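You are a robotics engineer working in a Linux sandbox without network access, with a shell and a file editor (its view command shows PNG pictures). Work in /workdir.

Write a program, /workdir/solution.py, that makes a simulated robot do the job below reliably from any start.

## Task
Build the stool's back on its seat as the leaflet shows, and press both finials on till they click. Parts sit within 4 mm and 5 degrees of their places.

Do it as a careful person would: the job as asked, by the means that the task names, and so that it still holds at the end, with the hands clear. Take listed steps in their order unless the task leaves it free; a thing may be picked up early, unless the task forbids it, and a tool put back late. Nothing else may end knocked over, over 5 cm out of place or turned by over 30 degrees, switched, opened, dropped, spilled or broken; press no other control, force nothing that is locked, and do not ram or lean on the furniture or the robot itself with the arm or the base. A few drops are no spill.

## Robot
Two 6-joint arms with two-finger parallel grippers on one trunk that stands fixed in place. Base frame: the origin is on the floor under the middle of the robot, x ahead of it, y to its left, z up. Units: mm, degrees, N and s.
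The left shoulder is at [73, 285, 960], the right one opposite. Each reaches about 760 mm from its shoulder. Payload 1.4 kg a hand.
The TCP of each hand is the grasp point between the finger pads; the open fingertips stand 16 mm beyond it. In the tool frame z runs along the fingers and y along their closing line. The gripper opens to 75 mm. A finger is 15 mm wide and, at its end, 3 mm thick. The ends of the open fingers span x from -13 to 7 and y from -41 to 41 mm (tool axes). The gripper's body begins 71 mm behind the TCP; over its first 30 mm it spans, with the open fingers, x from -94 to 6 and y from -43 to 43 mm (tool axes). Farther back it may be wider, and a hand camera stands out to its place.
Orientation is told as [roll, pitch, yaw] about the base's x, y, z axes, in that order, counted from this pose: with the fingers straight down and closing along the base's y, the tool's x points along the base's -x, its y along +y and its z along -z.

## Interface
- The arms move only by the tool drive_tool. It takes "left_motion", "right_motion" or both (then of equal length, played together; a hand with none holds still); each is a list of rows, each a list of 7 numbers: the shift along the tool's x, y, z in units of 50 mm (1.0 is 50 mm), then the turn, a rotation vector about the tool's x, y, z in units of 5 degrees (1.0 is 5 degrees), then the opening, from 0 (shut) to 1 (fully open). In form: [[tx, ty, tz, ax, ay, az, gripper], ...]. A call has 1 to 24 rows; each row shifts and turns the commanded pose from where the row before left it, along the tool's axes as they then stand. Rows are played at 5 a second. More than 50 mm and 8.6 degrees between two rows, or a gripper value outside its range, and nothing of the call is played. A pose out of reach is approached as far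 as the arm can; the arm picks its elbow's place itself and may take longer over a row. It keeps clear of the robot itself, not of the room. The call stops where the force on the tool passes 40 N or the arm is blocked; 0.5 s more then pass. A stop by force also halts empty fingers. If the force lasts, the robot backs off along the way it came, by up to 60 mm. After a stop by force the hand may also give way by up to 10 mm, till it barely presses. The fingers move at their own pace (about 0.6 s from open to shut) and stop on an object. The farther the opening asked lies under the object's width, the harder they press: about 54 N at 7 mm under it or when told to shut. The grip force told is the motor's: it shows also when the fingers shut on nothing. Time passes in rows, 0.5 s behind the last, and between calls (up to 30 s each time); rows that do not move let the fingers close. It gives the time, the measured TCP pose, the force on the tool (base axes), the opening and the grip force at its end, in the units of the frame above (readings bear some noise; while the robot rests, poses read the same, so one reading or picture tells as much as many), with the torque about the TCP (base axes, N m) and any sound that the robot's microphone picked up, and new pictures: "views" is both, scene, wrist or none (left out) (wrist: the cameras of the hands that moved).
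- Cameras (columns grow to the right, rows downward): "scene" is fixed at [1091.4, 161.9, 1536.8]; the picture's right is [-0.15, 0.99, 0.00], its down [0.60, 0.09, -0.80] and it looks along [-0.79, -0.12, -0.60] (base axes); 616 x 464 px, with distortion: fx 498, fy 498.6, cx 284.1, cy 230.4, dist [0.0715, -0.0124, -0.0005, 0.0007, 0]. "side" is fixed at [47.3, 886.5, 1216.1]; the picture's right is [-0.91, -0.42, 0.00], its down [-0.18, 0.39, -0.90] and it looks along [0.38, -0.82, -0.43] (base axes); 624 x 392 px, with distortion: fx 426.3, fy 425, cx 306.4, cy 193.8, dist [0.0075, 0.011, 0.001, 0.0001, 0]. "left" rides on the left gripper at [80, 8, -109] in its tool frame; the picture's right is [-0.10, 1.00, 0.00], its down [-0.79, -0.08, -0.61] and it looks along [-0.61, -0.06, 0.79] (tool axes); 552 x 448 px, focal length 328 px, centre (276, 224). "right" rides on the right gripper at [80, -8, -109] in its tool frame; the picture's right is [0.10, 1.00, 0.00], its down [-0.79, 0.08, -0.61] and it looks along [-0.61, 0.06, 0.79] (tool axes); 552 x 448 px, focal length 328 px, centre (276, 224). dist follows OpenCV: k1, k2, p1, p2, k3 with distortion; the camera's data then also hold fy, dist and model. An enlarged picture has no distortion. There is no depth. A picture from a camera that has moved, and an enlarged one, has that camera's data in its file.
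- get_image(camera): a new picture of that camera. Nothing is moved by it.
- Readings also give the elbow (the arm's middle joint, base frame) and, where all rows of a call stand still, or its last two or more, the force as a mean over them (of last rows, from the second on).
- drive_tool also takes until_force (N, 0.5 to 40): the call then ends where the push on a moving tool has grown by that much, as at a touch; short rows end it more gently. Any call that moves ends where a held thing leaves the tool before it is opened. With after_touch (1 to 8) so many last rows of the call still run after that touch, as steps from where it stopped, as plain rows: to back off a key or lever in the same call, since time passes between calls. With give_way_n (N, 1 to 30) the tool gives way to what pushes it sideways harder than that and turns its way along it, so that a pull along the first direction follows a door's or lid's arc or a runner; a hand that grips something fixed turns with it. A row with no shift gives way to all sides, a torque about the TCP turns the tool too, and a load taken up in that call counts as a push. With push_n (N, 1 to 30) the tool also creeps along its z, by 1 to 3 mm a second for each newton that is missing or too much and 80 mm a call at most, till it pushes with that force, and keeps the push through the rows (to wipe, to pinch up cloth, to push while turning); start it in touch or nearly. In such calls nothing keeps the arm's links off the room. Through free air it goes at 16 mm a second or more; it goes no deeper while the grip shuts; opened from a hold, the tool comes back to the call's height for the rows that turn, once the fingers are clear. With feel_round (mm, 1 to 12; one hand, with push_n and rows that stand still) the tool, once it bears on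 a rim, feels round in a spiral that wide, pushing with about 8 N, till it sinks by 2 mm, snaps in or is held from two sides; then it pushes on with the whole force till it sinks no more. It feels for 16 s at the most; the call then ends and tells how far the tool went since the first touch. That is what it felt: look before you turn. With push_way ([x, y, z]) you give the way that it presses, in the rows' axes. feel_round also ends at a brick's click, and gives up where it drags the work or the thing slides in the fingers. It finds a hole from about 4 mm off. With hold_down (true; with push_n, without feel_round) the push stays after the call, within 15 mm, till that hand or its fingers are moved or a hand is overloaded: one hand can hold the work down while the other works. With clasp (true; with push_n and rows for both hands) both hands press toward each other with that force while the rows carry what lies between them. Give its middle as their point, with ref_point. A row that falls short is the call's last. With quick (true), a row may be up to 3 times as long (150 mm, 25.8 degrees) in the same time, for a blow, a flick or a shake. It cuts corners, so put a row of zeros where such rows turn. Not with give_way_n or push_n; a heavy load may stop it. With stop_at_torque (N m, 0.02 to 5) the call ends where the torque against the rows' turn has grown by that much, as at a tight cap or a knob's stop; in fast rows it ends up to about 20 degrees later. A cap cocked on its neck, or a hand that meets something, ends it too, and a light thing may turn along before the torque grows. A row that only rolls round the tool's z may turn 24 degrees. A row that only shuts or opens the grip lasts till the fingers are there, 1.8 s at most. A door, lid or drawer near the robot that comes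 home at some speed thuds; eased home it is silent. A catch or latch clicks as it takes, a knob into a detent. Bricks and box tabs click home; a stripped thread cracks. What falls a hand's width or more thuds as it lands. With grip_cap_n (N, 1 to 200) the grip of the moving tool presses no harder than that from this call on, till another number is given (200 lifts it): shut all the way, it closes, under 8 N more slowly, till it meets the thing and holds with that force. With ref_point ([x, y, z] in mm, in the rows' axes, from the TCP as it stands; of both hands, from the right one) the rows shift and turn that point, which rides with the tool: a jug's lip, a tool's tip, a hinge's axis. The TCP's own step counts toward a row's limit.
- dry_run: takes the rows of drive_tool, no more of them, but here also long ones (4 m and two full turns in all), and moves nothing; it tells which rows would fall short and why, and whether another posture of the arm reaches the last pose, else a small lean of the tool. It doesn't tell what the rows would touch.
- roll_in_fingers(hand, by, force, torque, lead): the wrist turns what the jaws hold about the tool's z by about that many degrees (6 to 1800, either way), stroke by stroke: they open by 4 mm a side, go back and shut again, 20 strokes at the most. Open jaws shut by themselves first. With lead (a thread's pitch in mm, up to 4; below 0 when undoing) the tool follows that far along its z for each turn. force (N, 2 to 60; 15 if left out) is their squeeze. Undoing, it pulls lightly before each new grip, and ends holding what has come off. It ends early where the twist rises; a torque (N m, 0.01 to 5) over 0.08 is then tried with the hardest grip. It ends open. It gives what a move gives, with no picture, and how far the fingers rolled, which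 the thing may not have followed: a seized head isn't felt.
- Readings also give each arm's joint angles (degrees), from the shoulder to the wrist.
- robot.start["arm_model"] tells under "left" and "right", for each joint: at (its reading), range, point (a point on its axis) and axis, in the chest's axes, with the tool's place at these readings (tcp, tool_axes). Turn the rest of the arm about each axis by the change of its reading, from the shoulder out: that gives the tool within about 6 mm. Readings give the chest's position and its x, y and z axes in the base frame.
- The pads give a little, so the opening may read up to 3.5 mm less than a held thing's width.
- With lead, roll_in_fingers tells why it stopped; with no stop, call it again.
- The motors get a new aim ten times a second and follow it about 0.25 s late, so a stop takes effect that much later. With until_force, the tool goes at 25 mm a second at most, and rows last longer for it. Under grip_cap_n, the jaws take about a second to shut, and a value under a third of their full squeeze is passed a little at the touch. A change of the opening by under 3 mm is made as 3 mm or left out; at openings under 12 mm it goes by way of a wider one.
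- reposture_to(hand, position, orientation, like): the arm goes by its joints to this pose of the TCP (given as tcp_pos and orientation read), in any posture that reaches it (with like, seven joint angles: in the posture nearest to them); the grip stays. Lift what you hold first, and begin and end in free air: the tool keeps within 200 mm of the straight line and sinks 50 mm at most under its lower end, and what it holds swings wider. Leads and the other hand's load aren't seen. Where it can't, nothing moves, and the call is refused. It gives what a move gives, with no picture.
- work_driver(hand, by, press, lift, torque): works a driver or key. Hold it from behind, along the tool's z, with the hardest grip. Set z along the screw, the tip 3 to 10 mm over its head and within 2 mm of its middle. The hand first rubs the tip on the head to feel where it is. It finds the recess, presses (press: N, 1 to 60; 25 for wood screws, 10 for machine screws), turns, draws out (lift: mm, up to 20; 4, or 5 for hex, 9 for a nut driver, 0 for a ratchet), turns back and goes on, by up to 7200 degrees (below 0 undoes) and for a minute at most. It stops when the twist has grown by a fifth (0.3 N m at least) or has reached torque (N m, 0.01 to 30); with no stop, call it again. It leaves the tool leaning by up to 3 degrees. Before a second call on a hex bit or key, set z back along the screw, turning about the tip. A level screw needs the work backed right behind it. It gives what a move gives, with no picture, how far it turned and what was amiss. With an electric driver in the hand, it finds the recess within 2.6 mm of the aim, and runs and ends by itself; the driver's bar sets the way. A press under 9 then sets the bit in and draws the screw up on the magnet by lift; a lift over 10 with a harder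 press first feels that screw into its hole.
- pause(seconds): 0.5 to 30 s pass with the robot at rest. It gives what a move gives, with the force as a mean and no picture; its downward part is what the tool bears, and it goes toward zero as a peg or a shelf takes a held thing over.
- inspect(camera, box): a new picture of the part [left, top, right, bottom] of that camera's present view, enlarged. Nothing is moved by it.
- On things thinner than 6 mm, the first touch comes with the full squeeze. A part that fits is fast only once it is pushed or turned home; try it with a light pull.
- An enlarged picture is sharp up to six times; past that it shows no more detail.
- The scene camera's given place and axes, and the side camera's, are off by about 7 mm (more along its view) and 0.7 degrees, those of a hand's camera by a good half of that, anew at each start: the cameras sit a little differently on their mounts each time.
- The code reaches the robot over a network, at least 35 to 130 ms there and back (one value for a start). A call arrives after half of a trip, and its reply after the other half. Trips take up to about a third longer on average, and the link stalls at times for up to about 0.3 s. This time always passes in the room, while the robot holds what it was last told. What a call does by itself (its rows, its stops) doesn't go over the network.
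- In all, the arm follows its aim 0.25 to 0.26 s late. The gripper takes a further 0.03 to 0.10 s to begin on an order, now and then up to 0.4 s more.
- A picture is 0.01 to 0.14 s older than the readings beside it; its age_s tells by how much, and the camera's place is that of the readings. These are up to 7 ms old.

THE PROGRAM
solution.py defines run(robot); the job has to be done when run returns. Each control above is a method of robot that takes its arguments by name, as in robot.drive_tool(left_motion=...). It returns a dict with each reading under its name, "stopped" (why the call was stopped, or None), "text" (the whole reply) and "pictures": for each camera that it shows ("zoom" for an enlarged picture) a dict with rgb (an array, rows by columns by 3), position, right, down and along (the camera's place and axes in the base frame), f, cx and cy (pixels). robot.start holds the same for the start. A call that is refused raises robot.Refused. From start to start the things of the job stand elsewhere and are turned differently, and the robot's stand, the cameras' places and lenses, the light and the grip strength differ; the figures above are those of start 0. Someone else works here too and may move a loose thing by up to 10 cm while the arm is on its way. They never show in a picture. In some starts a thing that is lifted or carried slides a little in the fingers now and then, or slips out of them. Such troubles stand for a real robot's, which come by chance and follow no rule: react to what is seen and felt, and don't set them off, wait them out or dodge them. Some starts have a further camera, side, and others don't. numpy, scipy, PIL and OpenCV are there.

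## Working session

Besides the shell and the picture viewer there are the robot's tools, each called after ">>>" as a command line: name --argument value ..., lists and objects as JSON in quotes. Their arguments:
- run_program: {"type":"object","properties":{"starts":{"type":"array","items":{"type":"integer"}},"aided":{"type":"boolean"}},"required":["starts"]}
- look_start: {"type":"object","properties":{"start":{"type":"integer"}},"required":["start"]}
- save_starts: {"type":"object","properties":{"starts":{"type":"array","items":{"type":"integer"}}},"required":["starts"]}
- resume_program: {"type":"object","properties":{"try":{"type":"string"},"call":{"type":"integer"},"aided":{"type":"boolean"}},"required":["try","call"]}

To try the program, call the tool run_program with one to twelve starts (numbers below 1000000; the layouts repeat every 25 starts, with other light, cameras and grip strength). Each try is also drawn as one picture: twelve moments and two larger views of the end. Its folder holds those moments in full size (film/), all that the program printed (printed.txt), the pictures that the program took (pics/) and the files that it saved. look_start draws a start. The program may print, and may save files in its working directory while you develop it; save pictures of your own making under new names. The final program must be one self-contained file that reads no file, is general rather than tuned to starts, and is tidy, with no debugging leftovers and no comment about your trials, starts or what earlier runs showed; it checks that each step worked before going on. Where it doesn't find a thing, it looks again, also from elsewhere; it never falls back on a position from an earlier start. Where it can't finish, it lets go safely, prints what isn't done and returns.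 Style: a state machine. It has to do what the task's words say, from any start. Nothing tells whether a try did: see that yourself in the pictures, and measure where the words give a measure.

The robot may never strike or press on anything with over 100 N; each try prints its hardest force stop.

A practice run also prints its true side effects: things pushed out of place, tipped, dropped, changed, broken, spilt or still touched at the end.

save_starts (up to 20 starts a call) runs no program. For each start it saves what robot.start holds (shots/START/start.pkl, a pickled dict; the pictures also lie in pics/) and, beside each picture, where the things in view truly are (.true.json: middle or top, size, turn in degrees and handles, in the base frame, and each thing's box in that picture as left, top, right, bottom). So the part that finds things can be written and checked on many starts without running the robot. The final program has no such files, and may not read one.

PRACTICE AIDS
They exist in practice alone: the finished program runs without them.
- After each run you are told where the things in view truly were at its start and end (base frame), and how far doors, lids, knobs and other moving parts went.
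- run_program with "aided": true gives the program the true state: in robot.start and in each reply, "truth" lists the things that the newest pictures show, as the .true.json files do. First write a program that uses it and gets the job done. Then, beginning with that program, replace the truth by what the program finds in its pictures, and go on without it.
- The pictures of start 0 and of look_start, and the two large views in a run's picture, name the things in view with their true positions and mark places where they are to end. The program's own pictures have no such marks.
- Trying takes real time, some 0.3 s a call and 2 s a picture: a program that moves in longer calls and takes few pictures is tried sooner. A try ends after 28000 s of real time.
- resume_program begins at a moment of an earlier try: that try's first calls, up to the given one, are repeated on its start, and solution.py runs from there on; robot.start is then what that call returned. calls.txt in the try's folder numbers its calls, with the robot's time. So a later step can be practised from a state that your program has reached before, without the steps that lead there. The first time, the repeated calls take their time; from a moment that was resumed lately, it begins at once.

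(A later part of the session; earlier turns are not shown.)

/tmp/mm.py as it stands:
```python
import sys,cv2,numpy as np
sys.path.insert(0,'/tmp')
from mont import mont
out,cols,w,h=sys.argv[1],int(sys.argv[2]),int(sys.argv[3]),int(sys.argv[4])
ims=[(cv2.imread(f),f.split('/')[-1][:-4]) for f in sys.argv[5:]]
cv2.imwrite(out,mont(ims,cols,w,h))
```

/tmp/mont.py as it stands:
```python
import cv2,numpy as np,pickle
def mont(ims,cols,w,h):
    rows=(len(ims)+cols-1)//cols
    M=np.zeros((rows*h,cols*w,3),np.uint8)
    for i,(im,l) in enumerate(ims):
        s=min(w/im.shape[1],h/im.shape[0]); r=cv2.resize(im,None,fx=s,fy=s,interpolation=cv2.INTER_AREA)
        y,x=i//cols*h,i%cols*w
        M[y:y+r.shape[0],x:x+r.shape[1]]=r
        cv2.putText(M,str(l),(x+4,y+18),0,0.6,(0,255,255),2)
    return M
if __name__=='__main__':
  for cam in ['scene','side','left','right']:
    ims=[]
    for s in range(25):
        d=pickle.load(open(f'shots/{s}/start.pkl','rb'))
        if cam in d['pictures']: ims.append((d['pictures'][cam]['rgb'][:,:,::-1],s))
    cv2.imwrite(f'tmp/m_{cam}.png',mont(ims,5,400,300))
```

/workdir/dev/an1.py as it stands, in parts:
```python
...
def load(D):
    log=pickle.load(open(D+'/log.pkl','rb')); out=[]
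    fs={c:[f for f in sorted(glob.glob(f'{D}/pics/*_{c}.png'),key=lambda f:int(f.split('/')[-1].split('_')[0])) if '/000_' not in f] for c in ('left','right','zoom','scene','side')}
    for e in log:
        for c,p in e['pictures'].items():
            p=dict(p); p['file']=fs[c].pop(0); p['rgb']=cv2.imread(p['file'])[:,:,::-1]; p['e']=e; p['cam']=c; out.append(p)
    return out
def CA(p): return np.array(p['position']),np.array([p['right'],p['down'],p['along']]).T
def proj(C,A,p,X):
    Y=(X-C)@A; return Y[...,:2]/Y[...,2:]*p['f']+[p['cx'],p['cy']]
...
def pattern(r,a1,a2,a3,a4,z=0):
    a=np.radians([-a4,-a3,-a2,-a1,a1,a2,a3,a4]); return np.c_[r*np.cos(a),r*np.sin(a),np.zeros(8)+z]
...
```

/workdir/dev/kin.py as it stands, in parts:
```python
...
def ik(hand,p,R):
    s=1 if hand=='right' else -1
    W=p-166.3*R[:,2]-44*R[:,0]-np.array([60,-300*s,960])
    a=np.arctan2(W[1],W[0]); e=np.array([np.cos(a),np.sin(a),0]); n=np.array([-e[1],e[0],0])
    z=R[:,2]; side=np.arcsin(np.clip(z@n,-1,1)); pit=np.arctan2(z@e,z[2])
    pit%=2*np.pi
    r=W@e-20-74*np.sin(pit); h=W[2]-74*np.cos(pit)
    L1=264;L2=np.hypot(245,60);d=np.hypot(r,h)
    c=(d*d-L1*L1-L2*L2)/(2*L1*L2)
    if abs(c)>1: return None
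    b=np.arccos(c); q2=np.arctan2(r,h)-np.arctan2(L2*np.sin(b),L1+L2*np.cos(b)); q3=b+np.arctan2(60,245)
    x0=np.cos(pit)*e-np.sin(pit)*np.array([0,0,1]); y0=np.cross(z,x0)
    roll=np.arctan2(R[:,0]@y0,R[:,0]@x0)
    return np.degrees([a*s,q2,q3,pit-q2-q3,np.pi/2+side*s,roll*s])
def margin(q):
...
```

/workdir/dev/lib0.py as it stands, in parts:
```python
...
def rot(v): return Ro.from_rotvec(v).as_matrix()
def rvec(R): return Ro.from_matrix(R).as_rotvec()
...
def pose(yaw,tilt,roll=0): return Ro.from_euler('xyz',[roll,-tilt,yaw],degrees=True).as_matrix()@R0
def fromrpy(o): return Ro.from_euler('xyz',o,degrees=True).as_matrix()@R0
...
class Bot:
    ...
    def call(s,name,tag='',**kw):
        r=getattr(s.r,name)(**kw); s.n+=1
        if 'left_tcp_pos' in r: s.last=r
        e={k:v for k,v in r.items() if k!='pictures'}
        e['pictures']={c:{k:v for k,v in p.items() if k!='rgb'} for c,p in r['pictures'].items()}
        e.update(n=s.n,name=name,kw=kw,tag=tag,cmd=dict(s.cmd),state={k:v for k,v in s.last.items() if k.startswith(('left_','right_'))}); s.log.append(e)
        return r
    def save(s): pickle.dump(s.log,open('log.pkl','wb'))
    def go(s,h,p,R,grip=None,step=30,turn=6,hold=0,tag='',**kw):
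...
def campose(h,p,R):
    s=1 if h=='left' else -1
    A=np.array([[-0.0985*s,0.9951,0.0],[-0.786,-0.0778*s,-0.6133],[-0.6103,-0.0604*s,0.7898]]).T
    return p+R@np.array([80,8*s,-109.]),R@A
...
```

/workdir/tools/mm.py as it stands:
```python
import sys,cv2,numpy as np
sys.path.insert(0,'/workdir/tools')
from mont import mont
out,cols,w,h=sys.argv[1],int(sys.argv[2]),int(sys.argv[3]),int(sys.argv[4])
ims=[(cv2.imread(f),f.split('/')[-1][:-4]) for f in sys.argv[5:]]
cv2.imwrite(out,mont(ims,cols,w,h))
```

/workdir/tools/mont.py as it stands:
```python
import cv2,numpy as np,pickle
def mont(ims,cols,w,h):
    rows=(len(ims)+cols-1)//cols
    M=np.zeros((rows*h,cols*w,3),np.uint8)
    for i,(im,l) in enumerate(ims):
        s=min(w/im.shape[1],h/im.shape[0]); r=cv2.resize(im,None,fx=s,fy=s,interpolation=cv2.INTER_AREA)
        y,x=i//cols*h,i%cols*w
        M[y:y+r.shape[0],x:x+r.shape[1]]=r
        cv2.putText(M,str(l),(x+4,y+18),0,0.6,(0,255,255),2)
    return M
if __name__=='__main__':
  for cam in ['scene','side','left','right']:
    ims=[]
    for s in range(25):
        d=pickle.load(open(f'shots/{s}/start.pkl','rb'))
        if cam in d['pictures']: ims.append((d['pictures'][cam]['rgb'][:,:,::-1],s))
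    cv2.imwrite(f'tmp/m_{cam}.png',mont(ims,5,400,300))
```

```bash
cd /workdir; cat >> dev/lib0.py <<'E'
def chain(hand,q):
    s=1 if hand=='right' else -1
    q=np.radians(q); a=q[0]*s; e=np.array([np.cos(a),np.sin(a),0]); n=np.array([-e[1],e[0],0]); up=np.array([0,0,1.])
    d=lambda t: np.sin(t)*e+np.cos(t)*up
    B=np.array([60,-300*s,960.]); S=B+20*e; E=S+264*d(q[1]); t=q[1]+q[2]
    W=E+245*d(t)+60*d(t-np.pi/2); t+=q[3]; K=W+74*d(t); x0=d(t+np.pi/2)
    side=(q[4]-np.pi/2)*s; z=np.cos(side)*d(t)+np.sin(side)*n; y0=np.cross(z,x0); ro=q[5]*s
    x=np.cos(ro)*x0+np.sin(ro)*y0; R=np.array([x,np.cross(z,x),z]).T
    return K+166.3*z+44*x,R,np.array([B,S,E,W,K,K]),np.array([up*s,n,n,n,-x0*s,z*s])
E
cat > dev/an2.py <<'E'
import sys
sys.path.insert(0,'dev')
from an1 import *
D=sys.argv[1]; V=pickle.load(open(D+'/V.pkl','rb'))
def Q(p): return np.array(p['e'][p['cam']+'_joint angles'])[[0,1,3,4,5,6]]
for p,u in V[::6]:
    h=p['cam'];e=p['e'];t,R,_,_=chain(h,Q(p)); Rr=fromrpy(e[h+'_orientation']);C,A=CA(p)
    print(t-e[h+'_tcp_pos'],np.degrees(rvec(R@Rr.T)),Rr.T@(C-e[h+'_tcp_pos']),(Rr.T@A).T.ravel().round(4))
def grav(h,q):
    t,R,P,A=chain(h,q); ms=[(2,1.4,(P[1]+P[2])/2),(3,1.0,(P[2]+P[3])/2),(4,0.5,P[4]),(6,0.9,P[4]+R@[10,0,65])]
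    return np.array([sum(A[j]@np.cross(c-P[j],[0,0,-9.81*m])/1000 for k,m,c in ms if j<k) for j in range(6)])
def fit(use,mode):
    def res(x,det=False):
        H=pattern(132+x[0],9.786,29.357,48.93,68.5)+[458-7.5+x[1],0,767.3]; o=[]
        for p,u in use:
            h=p['cam']; y=x[2:].reshape(2,-1)[int(h=='left')]; t,R,P,Ax=p['ch']; C,A=CA(p)
            g=p['g']; dq=y[:6].copy()
            if mode>=1: dq+=y[12:18]*g
            if mode>=2: dq+=y[18:24]*np.tanh(g/0.05)
            if mode>=3: dq+=y[24:30]*p['dir']
            C=C+R@y[6:9]; A=rot(R@np.radians(y[9:12]))@A
            for j in range(5,-1,-1):
                r=rot(Ax[j]*np.radians(dq[j])); C=P[j]+r@(C-P[j]); A=r@A
            o.append((proj(C,A,p,H)-u).ravel())
        if det: return np.array(o)
        sg=np.tile(np.r_[[3]*6,[3]*3,[.4]*3,[0.5]*3,1,1,1,[1]*12],2)
        return np.r_[np.concatenate(o),x[2:]/sg*0.3]
    s=least_squares(res,np.zeros(62),loss='soft_l1',f_scale=0.5); o=res(s.x,True)
    print('mode',mode,'R,x',s.x[:2],'rms px',np.std(o),'med',np.median(o.std(1)))
    for y in s.x[2:].reshape(2,-1): print('  off',y[:6],'cam',y[6:12],'k',y[12:18],'b',y[18:24],'dir',y[24:])
    return o
prev={}
for p,u in V:
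    p['ch']=chain(p['cam'],Q(p)); p['g']=grav(p['cam'],Q(p)); p['dir']=np.sign(Q(p)-prev.get(p['cam'],0)); prev[p['cam']]=Q(p)
V=[v for v in V if v[0]['e']['n'] not in(28,52,48)]
for m in range(4): o=fit(V,m)
print(np.sqrt((o**2).mean(1)))
E
python3 dev/an2.py runs/006_start1
```

```text
[-103.15   96.96   21.1 ] [34.39 33.13 16.03] [  79.79   -7.06 -108.89] [ 0.1   1.   -0.   -0.79  0.08 -0.61 -0.61  0.06  0.79]
[-135.19  100.98   28.36] [35.42 39.17 29.71] [  80.25   -6.95 -109.13] [ 0.1   1.   -0.   -0.79  0.08 -0.61 -0.61  0.06  0.79]
[-74.42  73.1   11.04] [23.29 21.09 18.28] [  80.08   -7.12 -109.07] [ 0.1   1.   -0.   -0.79  0.08 -0.61 -0.61  0.06  0.79]
[-185.9    88.8    36.93] [34.77 59.24 32.96] [  79.97   -6.89 -109.17] [ 0.1   1.   -0.   -0.79  0.08 -0.61 -0.61  0.06  0.79]
[-55.13 -62.9    6.21] [-19.19  15.41 -15.71] [  79.81    7.92 -109.12] [-0.1   1.    0.   -0.79 -0.08 -0.61 -0.61 -0.06  0.79]
[-85.43 -83.13  19.59] [-28.76  25.8  -15.82] [  80.01    7.68 -108.89] [-0.1   1.   -0.   -0.79 -0.08 -0.61 -0.61 -0.06  0.79]
[ 5.62 14.62 -1.08] [ 4.6  -1.55  2.37] [  79.76    7.74 -109.07] [-0.1   1.   -0.   -0.79 -0.08 -0.61 -0.61 -0.06  0.79]
mode 0 R,x [-0.68 -3.7 ] rms px 2.027359447138972 med 1.125668207960383
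  off [-0.88  1.12  0.14  1.59 -0.6   5.88] cam [-3.51 -7.25 -0.56  1.49  0.47 -6.97] k [ 0.  0.  0. -0. -0. -0.] b [-0. -0.  0.  0.  0. -0.] dir [-0.  0.  0. -0.  0. -0.]
  off [ 0.85 -0.93 -0.01 -1.37  1.05  3.51] cam [13.93 22.2  -5.81 -0.27  0.08  4.82] k [0. 0. 0. 0. 0. 0.] b [0. 0. 0. 0. 0. 0.] dir [0. 0. 0. 0. 0. 0.]
mode 1 R,x [-1.26 -9.23] rms px 1.2554178460282504 med 0.7916896323038776
  off [-0.84 -0.22  2.47  1.23  0.25  4.67] cam [  0.18 -10.02   4.32   1.77   1.09  -6.36] k [  0.     0.03  -0.39   0.67   3.28 -14.51] b [-0. -0. -0.  0. -0. -0.] dir [ 0.  0. -0. -0. -0. -0.]
  off [ 0.62 -3.1   0.6  -0.51  0.89  1.14] cam [ 8.63  5.58 -4.98 -0.69 -1.3   2.14] k [ 0.    0.17  0.19  0.52 -6.82  3.93] b [0. 0. 0. 0. 0. 0.] dir [0. 0. 0. 0. 0. 0.]
mode 2 R,x [-1.39 -9.35] rms px 1.2359652202651605 med 0.799184209690682
  off [-1.11  0.2   2.17  1.4   0.69  3.79] cam [ 0.31 -8.28  3.63  2.06  0.58 -6.06] k [ 0.    0.01 -0.41  0.56  3.44 -1.61] b [ 0.    0.02  0.22  0.15 -0.33 -1.25] dir [ 0.  0. -0. -0. -0. -0.]
  off [ 0.56 -2.82  0.72 -0.37  1.05  0.73] cam [ 8.39  4.51 -4.67 -0.82 -1.57  1.77] k [-0.    0.17  0.18  0.5  -6.78  0.5 ] b [ 0.   -0.28  0.08 -0.03 -0.14  0.36] dir [0. 0. 0. 0. 0. 0.]
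mode 3 R,x [-1.55 -6.44] rms px 1.009775686630447 med 0.650698085319621
  off [-0.59  2.54 -0.    2.05 -0.47  3.45] cam [ 1.64 -8.64 -1.6   1.22  0.61 -4.86] k [ 0.   -0.08 -0.28 -0.2   1.63 -1.7 ] b [-0.    0.26 -0.    0.21 -0.07 -0.56] dir [-0.15 -0.06 -0.01 -0.08  0.12  0.04]
  off [ 0.78 -3.06  1.35 -1.81  0.56  2.57] cam [ 5.91  8.1  -7.35 -0.7  -0.19  3.33] k [ 0.    0.18  0.17  0.36 -4.44  0.39] b [ 0.   -0.29  0.15 -0.18 -0.02  0.  ] dir [-0.09 -0.11  0.06  0.2   0.1  -0.05]
[0.32 0.9  0.61 0.53 0.79 0.81 0.72 1.29 0.29 0.86 0.83 0.74 0.95 1.46 0.46 0.32 0.5  0.34 0.81 0.52 0.67 1.09 2.21 0.41 1.36 0.54 1.21 0.66 0.79 1.16 0.52 0.93 0.68 1.31 1.11 1.04 0.44 0.65 3.02]
```

```bash
cd /workdir; sed -i 's/np.pi\/2+side\*s,roll/np.pi\/2-side*s,roll/; s/side=(q\[4\]-np.pi\/2)\*s/side=-(q[4]-np.pi\/2)*s/; s/n,n,n,-x0\*s/n,n,n,x0*s/' dev/lib0.py dev/kin.py; python3 dev/an2.py runs/006_start1
```

```text
[ 0.28 -0.05 -0.47] [-0.01 -0.   -0.05] [  79.79   -7.06 -108.89] [ 0.1   1.   -0.   -0.79  0.08 -0.61 -0.61  0.06  0.79]
[0.04 0.38 0.44] [ 0.07 -0.08  0.02] [  80.25   -6.95 -109.13] [ 0.1   1.   -0.   -0.79  0.08 -0.61 -0.61  0.06  0.79]
[0.01 0.38 0.55] [ 0.01 -0.09 -0.01] [  80.08   -7.12 -109.07] [ 0.1   1.   -0.   -0.79  0.08 -0.61 -0.61  0.06  0.79]
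[0.02 0.14 0.35] [ 0.06 -0.02 -0.06] [  79.97   -6.89 -109.17] [ 0.1   1.   -0.   -0.79  0.08 -0.61 -0.61  0.06  0.79]
[ 0.41 -0.    0.58] [-0.04 -0.09 -0.05] [  79.81    7.92 -109.12] [-0.1   1.    0.   -0.79 -0.08 -0.61 -0.61 -0.06  0.79]
[-0.11 -0.3   0.12] [-0.02 -0.09  0.02] [  80.01    7.68 -108.89] [-0.1   1.   -0.   -0.79 -0.08 -0.61 -0.61 -0.06  0.79]
[-0.   -0.02 -0.08] [ 0.02  0.04 -0.02] [  79.76    7.74 -109.07] [-0.1   1.   -0.   -0.79 -0.08 -0.61 -0.61 -0.06  0.79]
mode 0 R,x [ 0.5  -0.86] rms px 1.368576368758856 med 0.8117951078494926
  off [-0.3   0.49  0.42  1.04  1.82 -1.41] cam [ 1.05  0.2  -0.19  0.31  0.8  -0.18] k [-0. -0. -0. -0.  0. -0.] b [ 0. -0.  0. -0.  0. -0.] dir [-0.  0. -0. -0. -0. -0.]
  off [ 0.37  0.34 -0.25 -1.28 -0.29 -1.02] cam [ 10.78   7.63 -14.66   0.68  -0.47  -0.11] k [0. 0. 0. 0. 0. 0.] b [0. 0. 0. 0. 0. 0.] dir [0. 0. 0. 0. 0. 0.]
mode 1 R,x [ 0.13 -5.57] rms px 1.2110815635147625 med 0.8493966236522212
  off [ 0.32  0.57  3.43  1.18  1.6  -1.17] cam [ 1.1  -4.04  0.3   0.29  1.    0.01] k [-0.   -0.03 -0.61  0.49 -0.84  1.08] b [ 0.  0. -0. -0. -0. -0.] dir [ 0. -0. -0.  0.  0. -0.]
  off [ 0.63 -2.25  0.66 -1.49 -0.24 -0.94] cam [ 10.4    6.57 -10.4    0.57  -0.31  -0.08] k [-0.    0.11  0.13  0.14  1.57  6.57] b [0. 0. 0. 0. 0. 0.] dir [0. 0. 0. 0. 0. 0.]
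mode 2 R,x [ 0.22 -6.76] rms px 1.2074114352414955 med 0.8606205634871884
  off [ 0.37 -0.28  4.01  0.98  1.62 -1.15] cam [ 0.64 -3.44  1.63  0.34  0.9   0.01] k [-0.    0.01 -0.67  0.63 -0.95  0.04] b [-0.   -0.03  0.36  0.11  0.2   0.88] dir [-0. -0. -0.  0.  0.  0.]
  off [ 0.67 -1.88  0.41 -1.24 -0.28 -0.91] cam [ 11.57   6.85 -11.37   0.62  -0.38  -0.09] k [-0.    0.11  0.16 -0.01  1.38  0.04] b [ 0.   -0.2   0.05 -0.13 -0.05  1.15] dir [0. 0. 0. 0. 0. 0.]
mode 3 R,x [-0.26 -5.5 ] rms px 0.8507520638083296 med 0.5430123284712732
  off [ 0.13  1.71  0.33  2.08  1.85 -1.18] cam [ 4.56 -3.42  0.36 -0.12  0.54  0.07] k [-0.   -0.05 -0.3   0.04 -0.96  0.  ] b [ 0.    0.18  0.04  0.21 -0.01 -0.01] dir [-0.15 -0.09 -0.01 -0.11 -0.13 -0.09]
  off [ 0.57 -1.37  0.36 -1.63 -0.32 -1.08] cam [ 10.65   5.67 -13.8    0.57  -0.29  -0.14] k [ 0.    0.09  0.2  -0.46 -0.48  0.03] b [ 0.   -0.15  0.04 -0.17 -0.03  0.92] dir [-0.06 -0.1   0.08  0.14 -0.13 -0.11]
[0.2  0.67 0.56 0.38 0.75 0.96 0.4  0.96 0.3  0.61 0.36 0.57 0.92 1.94 0.36 0.25 0.44 0.29 0.58 0.48 0.72 0.81 0.85 0.42 1.47 0.75 0.83 0.65 0.92 0.59 0.68 0.5  0.47 0.69 0.93 0.69 0.51 0.75 2.75]
```

```bash
cd /workdir; cat > /tmp/f.py <<'E'
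import sys,pickle,cv2,numpy as np
sys.path.insert(0,'dev'); sys.path.insert(0,'tools')
from lib0 import *
from mont import mont
ims=[]
for h in ['left','right']:
  for s in range(0,12):
    d=pickle.load(open(f'shots/{s}/start.pkl','rb')); p=d['pictures'][h]
    R=fromrpy(d[h+'_orientation']); C=p['position'];A=np.array([p['right'],p['down'],p['along']]).T
    im=cv2.resize(np.ascontiguousarray((255*(p['rgb'][:,:,::-1]/255.)**0.6).astype(np.uint8)),None,fx=2,fy=2,interpolation=cv2.INTER_CUBIC)
    for y in(-37.5,37.5):
        for x,z in[(0,0),(-3,16)]:
            X=(d[h+'_tcp_pos']+R@[x,y,z]-C)@A; u=(X[:2]/X[2]*p['f']+[p['cx'],p['cy']])*2
            cv2.circle(im,tuple(u.astype(int)),3,(0,255,0),-1)
    print(h,s,R.T@(C-d[h+'_tcp_pos']),p['f'],p['cx'],p['cy'],p['rgb'].shape,(R.T@A).T.ravel()*100)
    ims.append((im[280:520,300:800],f'{h}{s}'))
cv2.imwrite('tmp/a.png',mont(ims,4,500,240))
E
python3 /tmp/f.py
```

```text
left 0 [  80.17    8.12 -109.36] 328.5 276.0 224.0 (448, 552, 3) [ -9.72  99.53   0.04 -78.77  -7.67 -61.14 -60.84  -5.97  79.14]
left 1 [  80.16    7.8  -108.73] 328.5 276.0 224.0 (448, 552, 3) [ -9.71  99.53   0.06 -78.73  -7.64 -61.19 -60.9   -5.98  79.09]
left 2 [  80.36    7.81 -109.46] 328.5 276.0 224.0 (448, 552, 3) [ -9.63  99.54   0.12 -78.8   -7.55 -61.11 -60.8   -5.99  79.16]
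left 3 [  79.97    7.5  -109.44] 328.5 276.0 224.0 (448, 552, 3) [ -9.61  99.53  -0.23 -78.66  -7.73 -61.27 -60.99  -5.71  79.04]
left 4 [  79.34    7.81 -108.7 ] 328.5 276.0 224.0 (448, 552, 3) [-10.    99.5    0.15 -78.74  -7.83 -61.14 -60.81  -6.24  79.14]
left 5 [  80.59    7.91 -109.17] 328.5 276.0 224.0 (448, 552, 3) [ -9.61  99.53  -0.13 -78.63  -7.66 -61.32 -61.04  -5.79  79.  ]
left 6 [  80.15    7.55 -109.41] 328.5 276.0 224.0 (448, 552, 3) [ -9.87  99.51  -0.15 -78.63  -7.89 -61.27 -60.99  -5.93  79.03]
left 7 [  80.32    8.01 -109.2 ] 328.5 276.0 224.0 (448, 552, 3) [ -9.81  99.52  -0.08 -78.62  -7.8  -61.29 -61.    -5.96  79.01]
left 8 [  80.1     7.98 -109.31] 328.5 276.0 224.0 (448, 552, 3) [ -9.6   99.54  -0.15 -78.74  -7.69 -61.16 -60.88  -5.76  79.11]
left 9 [  79.86    7.93 -109.53] 328.5 276.0 224.0 (448, 552, 3) [ -9.77  99.53  -0.17 -78.71  -7.83 -61.2  -60.92  -5.84  79.09]
left 10 [  79.66    7.88 -109.7 ] 328.5 276.0 224.0 (448, 552, 3) [ -9.74  99.53  -0.03 -78.81  -7.74 -61.06 -60.77  -5.92  79.18]
left 11 [  80.02    8.03 -109.4 ] 328.5 276.0 224.0 (448, 552, 3) [ -9.86  99.52  -0.1  -78.71  -7.86 -61.17 -60.88  -5.95  79.1 ]
right 0 [  80.73   -8.64 -109.01] 328.5 276.0 224.0 (448, 552, 3) [  9.8   99.52  -0.04 -78.73   7.72 -61.19 -60.88   6.03  79.09]
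right 1 [  80.02   -7.01 -109.09] 328.5 276.0 224.0 (448, 552, 3) [  9.86  99.51   0.07 -78.68   7.83 -61.23 -60.94   5.98  79.06]
right 2 [  79.38   -8.12 -108.95] 328.5 276.0 224.0 (448, 552, 3) [  9.86  99.51   0.11 -78.75   7.86 -61.12 -60.84   5.94  79.14]
right 3 [  80.3    -7.07 -108.92] 328.5 276.0 224.0 (448, 552, 3) [  9.84  99.51  -0.08 -78.62   7.73 -61.31 -61.01   6.09  79.  ]
right 4 [  80.86   -7.75 -108.99] 328.5 276.0 224.0 (448, 552, 3) [  9.6   99.54   0.12 -78.75   7.67 -61.16 -60.89   5.77  79.13]
right 5 [  79.25   -8.61 -109.02] 328.5 276.0 224.0 (448, 552, 3) [  9.89  99.51  -0.11 -78.6    7.75 -61.34 -61.02   6.15  78.99]
right 6 [  80.52   -7.31 -109.32] 328.5 276.0 224.0 (448, 552, 3) [  9.66  99.54  -0.02 -78.62   7.61 -61.33 -61.03   5.94  78.98]
right 7 [  79.31   -7.69 -109.09] 328.5 276.0 224.0 (448, 552, 3) [  9.66  99.53   0.04 -78.7    7.66 -61.22 -60.94   5.87  79.07]
right 8 [  80.33   -8.82 -108.95] 328.5 276.0 224.0 (448, 552, 3) [  9.89  99.51  -0.11 -78.7    7.74 -61.2  -60.89   6.14  79.09]
right 9 [  80.42   -8.48 -108.95] 328.5 276.0 224.0 (448, 552, 3) [  9.84  99.52  -0.01 -78.66   7.77 -61.25 -60.95   6.03  79.05]
right 10 [  81.26   -7.35 -108.74] 328.5 276.0 224.0 (448, 552, 3) [  9.73  99.53   0.02 -78.76   7.71 -61.13 -60.84   5.93  79.13]
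right 11 [  79.78   -8.65 -108.71] 328.5 276.0 224.0 (448, 552, 3) [  9.64  99.54  -0.14 -78.65   7.53 -61.3  -60.99   6.02  79.01]
```

View /workdir/tmp/a.png

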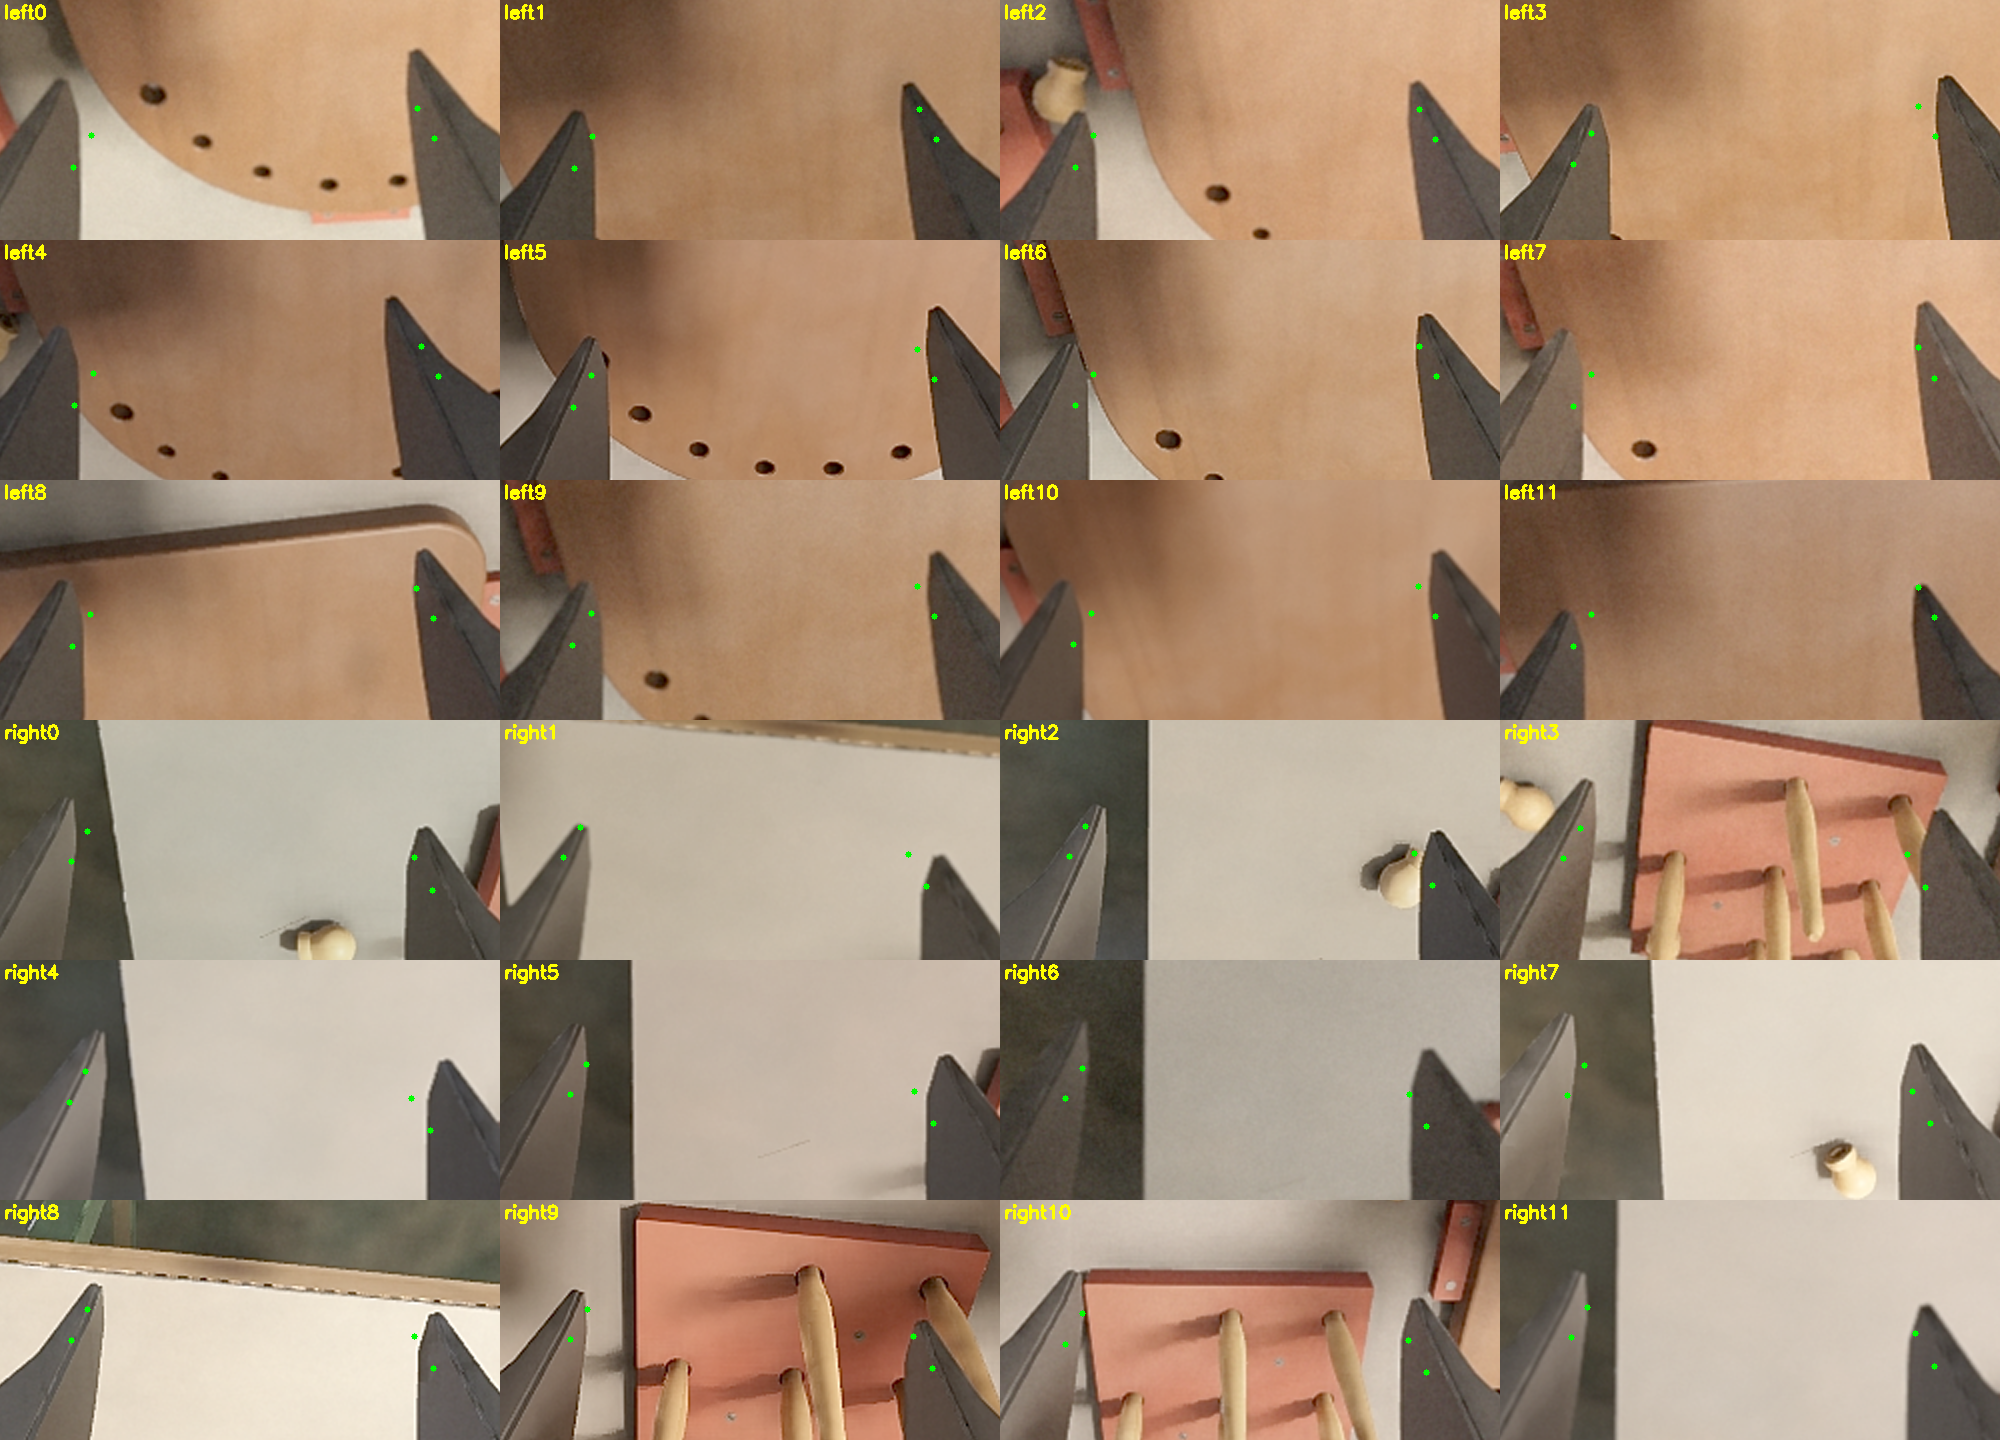

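```bash
cd /workdir; cat > dev/an3.py <<'E'
import sys
sys.path.insert(0,'dev')
from an1 import *
D=sys.argv[1]; V=pickle.load(open(D+'/V.pkl','rb')); log=pickle.load(open(D+'/log.pkl','rb'))
def Q(e,h): return np.array(e[h+'_joint angles'])[[0,1,3,4,5,6]]
def grav(h,q):
    t,R,P,A=chain(h,q); ms=[(2,1.4,(P[1]+P[2])/2),(3,1.0,(P[2]+P[3])/2),(4,0.5,P[4]),(6,0.9,P[4]+R@[10,0,65])]
    return np.array([sum(A[j]@np.cross(c-P[j],[0,0,-9.81*m])/1000 for k,m,c in ms if j<k) for j in range(6)])
groups=dict(off=[3]*6,cam=[3,3,3,.4,.4,.4],base=[20,20,20],brot=[1,1,.01],k=[.01,.3,.5,1,1,1],b=[.5]*6,dir=[.3]*6,gain=[1]*6,link=[2]*4,f=[1],tilt=[.3]*18,lag=[.5]*6)
def fit(use,gs):
    sg=np.concatenate([groups[g] for g in gs])
    def unp(x):
        d={g:np.zeros(len(v)) for g,v in groups.items()};i=0
        for g in gs: d[g]=x[i:i+len(groups[g])]; i+=len(groups[g])
        return d
    def res(x,det=False):
        H=pattern(132,9.786,29.357,48.93,68.5)+[458-7.5,0,767.3]; o=[]; y=unp(x)
        for p,u in use:
            t,R,P,Ax=p['ch']; C,A=CA(p); g=p['g']
            dq=y['off']+y['k']*g+y['b']*np.tanh(g/0.05)+y['dir']*p['dir']+y['gain']*(p['q']-[40,20,90,40,100,20])/100+y['lag']*p['lag']
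            C=C+R@y['cam'][:3]; A=rot(R@np.radians(y['cam'][3:]))@A
            rs=rot(Ax*np.radians(dq)[:,None])
            for j in range(5,-1,-1):
                if 1<=j<=3: d=P[j+1]-P[j]; C=C+d/np.linalg.norm(d)*y['link'][j]
                r=rs[j]
                if 'tilt' in gs and j>0:
                    d=(P[j]-P[j-1]) if j<5 else Ax[4]; d=d/np.linalg.norm(d); r=rot(np.radians(d*y['tilt'][3*j]+np.cross(d,Ax[j])*y['tilt'][3*j+1]))@r
                C=P[j]+r@(C-P[j]); A=r@A
            r=rot(np.radians(y['brot'])); C=P[0]+r@(C-P[0])+y['base']; A=r@A
            o.append((proj(C,A,dict(p,f=p['f']*(1+y['f'][0]/100)),H)-u).ravel())
        if det: return np.array(o)
        return np.r_[np.concatenate(o),x/sg*0.3]
    s=least_squares(res,np.zeros(len(sg)),loss='soft_l1',f_scale=0.5); o=res(s.x,True)
    print('rms %.2f med %.2f'%(np.std(o),np.median(o.std(1))),*[f'{g}{v}' for g,v in unp(s.x).items() if g in gs])
    return o
for p,u in V:
    h=p['cam'];e=p['e'];p['q']=q=Q(e,h); p['ch']=chain(h,q); p['g']=grav(h,q); p['dir']=np.clip((q-Q(log[e['n']-2]['state'],h))/1,-1,1)
    p['lag']=ik(h,*e['cmd'][h])-ik(h,np.array(e[h+'_tcp_pos']),fromrpy(e[h+'_orientation']))
V=[v for v in V if v[0]['e']['n'] not in(28,52,48)]
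for h in['right','left']:
    print(h)
    U=[v for v in V if v[0]['cam']==h]; b=['off','cam','base']
    for ex in [[],['dir'],['lag'],['dir','k'],['dir','gain'],['dir','brot'],['dir','link'],['dir','f'],['dir','tilt']]: o=fit(U,b+ex)
    for p,u in U[:8]: print(p['lag'],p['dir'])
E
python3 dev/an3.py runs/006_start1
```

```text
right
rms 1.30 med 0.69 off[ 0.19  0.61  0.82  1.4   1.51 -1.03] cam[ 6.9  -2.83  3.65  0.13  0.45  0.04] base[11.29  2.04  8.77]
rms 0.67 med 0.36 off[ 0.38  0.75 -0.3   2.23  1.89 -1.02] cam[ 6.02 -2.68  3.5  -0.15  0.29  0.1 ] base[ 8.91 -1.15  1.92] dir[-0.15 -0.08 -0.   -0.09 -0.13 -0.13]
rms 0.98 med 0.54 off[ 0.69  0.67  0.45  2.12  1.72 -0.57] cam[ 7.73 -1.77  2.43 -0.07 -0.03  0.12] base[15.18 -1.46  5.84] lag[-0.21 -0.1  -0.09 -0.1  -0.19 -0.08]
rms 0.58 med 0.34 off[ 0.54  0.93  1.38  2.35  1.78 -1.04] cam[ 4.27 -3.78  0.26 -0.07  0.48  0.17] base[ 9.45 -1.6  -2.83] k[ 0.   -0.02 -0.39  0.12 -0.93  0.82] dir[-0.15 -0.08 -0.02 -0.1  -0.14 -0.06]
rms 0.55 med 0.36 off[ 0.5  -0.96  0.08  3.13  1.87 -0.97] cam[ 3.92 -2.1  10.01  0.09  0.73  0.08] base[ 8.23 -0.07 -0.74] dir[-0.13 -0.08 -0.01 -0.07 -0.14 -0.11] gain[ 0.01  1.17 -0.06 -1.36 -0.98 -1.05]
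rms 0.64 med 0.29 off[ 0.12  0.51 -0.15  2.17  1.88 -0.92] cam[ 5.81 -3.21  3.7  -0.18  0.33  0.11] base[6.21 3.33 1.28] brot[-0.54 -0.29  0.  ] dir[-0.15 -0.07  0.   -0.08 -0.13 -0.13]
rms 0.60 med 0.36 off[ 0.33  0.78 -0.18  1.94  1.86 -1.07] cam[ 4.4  -1.79  4.11  0.04  0.58  0.08] base[ 6.89 -1.77  3.35] dir[-0.15 -0.09 -0.01 -0.08 -0.13 -0.12] link[ 0.   -1.45  1.85 -1.74]
rms 0.67 med 0.37 off[ 0.38  0.75 -0.27  2.2   1.89 -1.02] cam[ 5.78 -2.58  4.04 -0.15  0.27  0.1 ] base[ 8.83 -1.17  2.03] dir[-0.15 -0.08 -0.   -0.09 -0.13 -0.13] f[-0.19]
rms 0.64 med 0.37 off[ 0.33  1.05 -0.75  2.06  2.46 -1.28] cam[ 5.25 -1.29  3.07 -0.1   0.43  0.08] base[ 6.71 -1.09  1.15] dir[-0.14 -0.11 -0.01 -0.1  -0.11 -0.13] tilt[-0.    0.   -0.   -0.24 -0.08  0.    0.05 -0.17  0.    0.32  0.1   0.    0.19  0.12 -0.    0.02 -0.12  0.  ]
[ 0.04  1.18 -1.7   1.2   0.73  0.51] [ 1.  1. -1.  1.  1.  1.]
[ 0.15  0.58 -0.76 -0.85 -0.77  0.4 ] [ 0.4  1.  -1.  -1.  -1.   1. ]
[-0.43 -1.54  0.52 -0.75 -0.4  -0.67] [-1.  -1.   1.  -1.  -0.2 -0.2]
[-0.65 -0.66 -0.85  0.95  0.38 -0.87] [-1. -1.  1.  1.  1. -1.]
[ 0.08  1.06  0.51 -0.84 -0.41 -0.5 ] [ 1.   1.   1.  -1.   0.4 -1. ]
[-0.28 -0.89  0.57  0.73 -1.11  0.3 ] [ 1.  -1.   0.5  1.  -1.   1. ]
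[-0.51 -0.57 -1.34  0.97  0.56  0.62] [-1. -1. -1.  1.  1.  1.]
[-0.35  0.69  0.68 -1.07 -1.12 -0.86] [ 1.  1.  1. -1. -1. -1.]
left
rms 0.95 med 0.76 off[ 0.3   0.41 -0.09 -2.15 -0.16 -1.21] cam[  3.28   2.89 -15.6    0.23   0.19  -0.15] base[-6.28  3.95 -3.08]
rms 0.79 med 0.57 off[ 0.38  0.58 -0.09 -2.25 -0.18 -1.36] cam[  7.62   2.98 -10.59   0.23  -0.06  -0.29] base[-6.3   4.3   3.61] dir[-0.12 -0.05  0.07  0.05 -0.14 -0.15]
rms 0.69 med 0.46 off[ 0.28  0.53  0.02 -2.25 -0.16 -1.32] cam[  6.66   4.42 -11.95   0.4    0.05  -0.21] base[-5.96  3.22  2.61] lag[-0.43 -0.06 -0.01 -0.04 -0.11 -0.2 ]
rms 0.75 med 0.48 off[ 0.43  0.04 -0.02 -2.69 -0.23 -1.19] cam[ 9.58  1.09 -1.38 -0.08 -0.16 -0.16] base[-8.28  6.94 11.07] k[0.   0.02 0.02 0.88 1.99 0.04] dir[-0.12 -0.03  0.07  0.04 -0.11 -0.18]
rms 0.75 med 0.47 off[ 0.4  -0.19  0.5  -2.1  -0.3  -1.27] cam[ 7.43  1.94 -8.97  0.03 -0.09 -0.2 ] base[-4.84  3.81  2.7 ] dir[-0.13 -0.02  0.07  0.01 -0.13 -0.15] gain[ 0.91  0.13 -0.45 -0.62 -0.08  0.14]
rms 0.76 med 0.47 off[-0.05  0.33 -0.01 -2.24 -0.23 -1.27] cam[  7.7    3.54 -10.85   0.42  -0.08  -0.3 ] base[-9.7  -0.67  2.23] brot[ 0.69 -0.38  0.  ] dir[-0.1  -0.03  0.07  0.04 -0.13 -0.09]
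rms 0.79 med 0.56 off[ 0.25  0.76 -0.25 -2.22 -0.22 -1.42] cam[  8.19   2.77 -10.16   0.2   -0.08  -0.29] base[-6.48  3.2   2.63] dir[-0.12 -0.08  0.08  0.11 -0.15 -0.15] link[ 0.    1.08 -0.58 -1.35]
rms 0.79 med 0.57 off[ 0.37  0.59 -0.09 -2.24 -0.18 -1.36] cam[  7.71   3.02 -10.84   0.23  -0.05  -0.29] base[-6.28  4.26  3.59] dir[-0.12 -0.05  0.07  0.05 -0.14 -0.15] f[0.09]
rms 0.73 med 0.49 off[ 0.68  0.62 -0.08 -2.04 -0.41 -1.39] cam[  5.79   2.46 -11.52   0.26   0.08  -0.27] base[-6.98  6.21  1.77] dir[-0.13 -0.08  0.09  0.11 -0.14 -0.14] tilt[ 0.    0.   -0.    0.24 -0.04 -0.    0.2  -0.01 -0.    0.13  0.19  0.   -0.38 -0.06  0.   -0.    0.57  0.  ]
[ 0.12  0.59 -0.35  0.64  0.96  0.61] [ 1.  1. -1.  1.  1.  1.]
[ 0.08 -1.3   0.14 -0.29  1.19 -0.39] [ 1. -1.  1. -1.  1. -1.]
[-0.23 -0.91  0.43 -0.58  1.48  0.86] [-0.5 -1.   1.  -1.   1.   1. ]
[-0.18  1.19 -1.06  0.97 -0.71 -0.62] [-1.  -1.  -1.  -0.5 -1.  -1. ]
[ 0.12  1.08 -1.24  1.04  0.98  0.68] [ 1.  1. -1.  1.  1.  1.]
[-0.24 -0.77  0.32 -0.57 -0.67 -0.74] [-1. -1.  1. -1. -1. -1.]
[-0.1   1.55 -1.44  0.92 -0.75 -0.44] [ 0.2  1.  -1.   1.  -1.  -0.6]
[-0.11 -0.74  0.24 -0.3  -0.57 -0.64] [-1. -1.  1. -1. -1. -1.]
```

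```bash
cd /workdir; cat >> dev/lib0.py <<'E'
def lookat(h,C,target,roll=0):
    d=np.array(target,float)-C; d/=np.linalg.norm(d); r=np.cross([0,0,1],d); r/=np.linalg.norm(r)
    A=np.array([r,np.cross(d,r),d]).T@rot([0,0,np.radians(roll)]); c,a=campose(h,np.zeros(3),np.eye(3))
    R=Ro.from_matrix(A@a.T).as_matrix(); return np.array(C)-R@c,R
E
cat > dev/e3.py <<'E'
def run(robot):
    b=Bot(robot)
    L=lookat('left',[300,290,1000],[420,-60,1000]); print(L,ik('left',*L))
    b.go('left',[300,330,1000],pose(0,20))
    b.go('right',[260,-400,1040],pose(0,25)); b.go('right',[330,-150,1040],pose(20,25))
    b.go('left',*L)
    b.go('right',[480,-70,1000],pose(18,52),hold=2); b.call('get_image',camera='left'); b.call('inspect',camera='left',box=[20,60,300,290]); b.call('inspect',camera='side',box=[250,60,450,190])
    b.go('right',[480,-70,1000],pose(18,52),grip=0,hold=3); b.call('inspect',camera='left',box=[150,130,350,290]); b.call('get_image',camera='right'); b.call('inspect',camera='right',box=[216,150,336,250])
    b.go('right',[450,0,1000],pose(18,52)@rot([0,0,-1.57]),hold=2); b.call('get_image',camera='left')
    b.go('right',[450,0,1000],pose(18,52)@rot([0,0,-1.57]),grip=1,hold=3); b.call('get_image',camera='left');b.call('inspect',camera='right',box=[150,130,400,330])
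    b.go('right',[450,0,1000],pose(18,52),hold=2)
    b.go('right',[450,0,1000],pose(18,52)@rot([0,0,1.57]),hold=2); b.call('get_image',camera='left')
    b.go('right',[450,0,1000],pose(18,52),hold=2)
    b.go('left',[300,330,1000],pose(0,20))
    b.go('right',[400,-100,1040],pose(0,40))
    for C,T in [([230,-230,1000],[480,-300,830]),([260,-330,900],[480,-300,830])]:
        P=lookat('right',C,T); print(P,ik('right',*P))
        b.go('right',[P[0][0],P[0][1],1020],P[1]);b.go('right',*P,hold=2,views='wrist')
    b.save()
E
cat dev/lib0.py dev/e3.py > solution.py; python3 -c "
import sys;sys.path.insert(0,'dev')
from lib0 import *
L=lookat('left',[300,290,1000],[420,-60,1000]); print(L,ik('left',*L))
for C,T in [([230,-230,1000],[480,-300,830]),([260,-330,900],[480,-300,830])]:
        P=lookat('right',C,T); print(P,ik('right',*P))
"
```

```text
(array([343.84, 161.89, 996.65]), array([[-0.29,  0.92,  0.26],
       [ 0.55,  0.38, -0.75],
       [-0.79, -0.08, -0.61]])) [  8.48 -11.4  120.14  40.6   45.47 -44.14]
(array([ 337.34, -259.97,  923.02]), array([[-0.88,  0.36,  0.31],
       [ 0.35,  0.93, -0.09],
       [-0.32,  0.03, -0.95]])) [  8.46  -4.49 121.56  45.53  97.62  28.58]
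(array([ 386.94, -312.61,  856.09]), array([[-0.82, -0.05,  0.56],
       [-0.01,  1.  ,  0.08],
       [-0.57,  0.06, -0.82]])) [ -5.26   0.6  138.21   7.22  82.63  -5.12]
```

```bash
cd /workdir; sed -i 's/\[260,-330,900\],\[480,-300,830\]/[225,-330,910],[480,-300,830]/' dev/e3.py; sed -i "s/b.go('right',\[400,-100,1040\],pose(0,40))/b.go('right',[380,-100,1040],pose(0,30))/" dev/e3.py; cat dev/lib0.py dev/e3.py > solution.py
```

```text
(no output)
```

>>> run_program --starts '[1]'

```text
start 1: the program ran to its end; ended at 45 s after 27 calls; force stops 0; side effects: none; picture: runs/007_start1/film.png
truly, at the start (base frame, mm): back post middle [575.0, -390.0, 842.0], turned -90.0 degrees; spindle middle [505.0, -250.0, 827.0], turned -90.0 degrees; spindle middle [435.0, -320.0, 827.0], turned -90.0 degrees; spindle middle [505.0, -320.0, 827.0], turned -90.0 degrees; spindle middle [505.0, -390.0, 827.0], turned -90.0 degrees; spindle middle [575.0, -320.0, 827.0], turned -90.0 degrees; spindle middle [435.0, -250.0, 827.0], turned -90.0 degrees; back post middle [575.0, -250.0, 842.0], turned -90.0 degrees; back rail middle [453.0, 358.0, 756.0], turned 3.0 degrees; ball finial middle [535.0, -198.0, 754.0], turned 47.0 degrees; ball finial middle [303.0, -199.0, 754.0], turned -33.0 degrees; stool seat middle [458.0, 0.0, 754.0], turned -90.0 degrees
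truly, at the end (base frame, mm): back post middle [575.0, -390.0, 842.0], turned -90.0 degrees; spindle middle [505.0, -250.0, 827.0], turned -90.0 degrees; spindle middle [435.0, -320.0, 827.0], turned -90.0 degrees; spindle middle [505.0, -320.0, 827.0], turned -90.0 degrees; spindle middle [505.0, -390.0, 827.0], turned -90.0 degrees; spindle middle [575.0, -320.0, 827.0], turned -90.0 degrees; spindle middle [435.0, -250.0, 827.0], turned -90.0 degrees; back post middle [575.0, -250.0, 842.0], turned -90.0 degrees; back rail middle [453.0, 358.0, 756.0], turned 3.0 degrees; ball finial middle [535.0, -198.0, 754.0], turned 47.0 degrees; ball finial middle [303.0, -199.0, 754.0], turned -33.0 degrees; stool seat middle [458.0, 0.0, 754.0], turned -90.0 degrees
(array([343.84, 161.89, 996.65]), array([[-0.29,  0.92,  0.26],
       [ 0.55,  0.38, -0.75],
       [-0.79, -0.08, -0.61]])) [  8.48 -11.4  120.14  40.6   45.47 -44.14]
(array([ 337.34, -259.97,  923.02]), array([[-0.88,  0.36,  0.31],
       [ 0.35,  0.93, -0.09],
       [-0.32,  0.03, -0.95]])) [  8.46  -4.49 121.56  45.53  97.62  28.58]
(array([ 352.39, -314.93,  866.53]), array([[-0.82, -0.04,  0.57],
       [ 0.  ,  1.  ,  0.07],
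       [-0.57,  0.06, -0.82]])) [ -6.37  -8.97 144.16  10.65  82.57  -5.14]
```

```bash
cd /workdir; D=$(ls -d runs/*start1 | tail -1); python3 tools/mm.py tmp/a.png 4 500 405 $(ls $D/pics/*.png | grep -v 000 | head -12)
```

```text
(no output)
```

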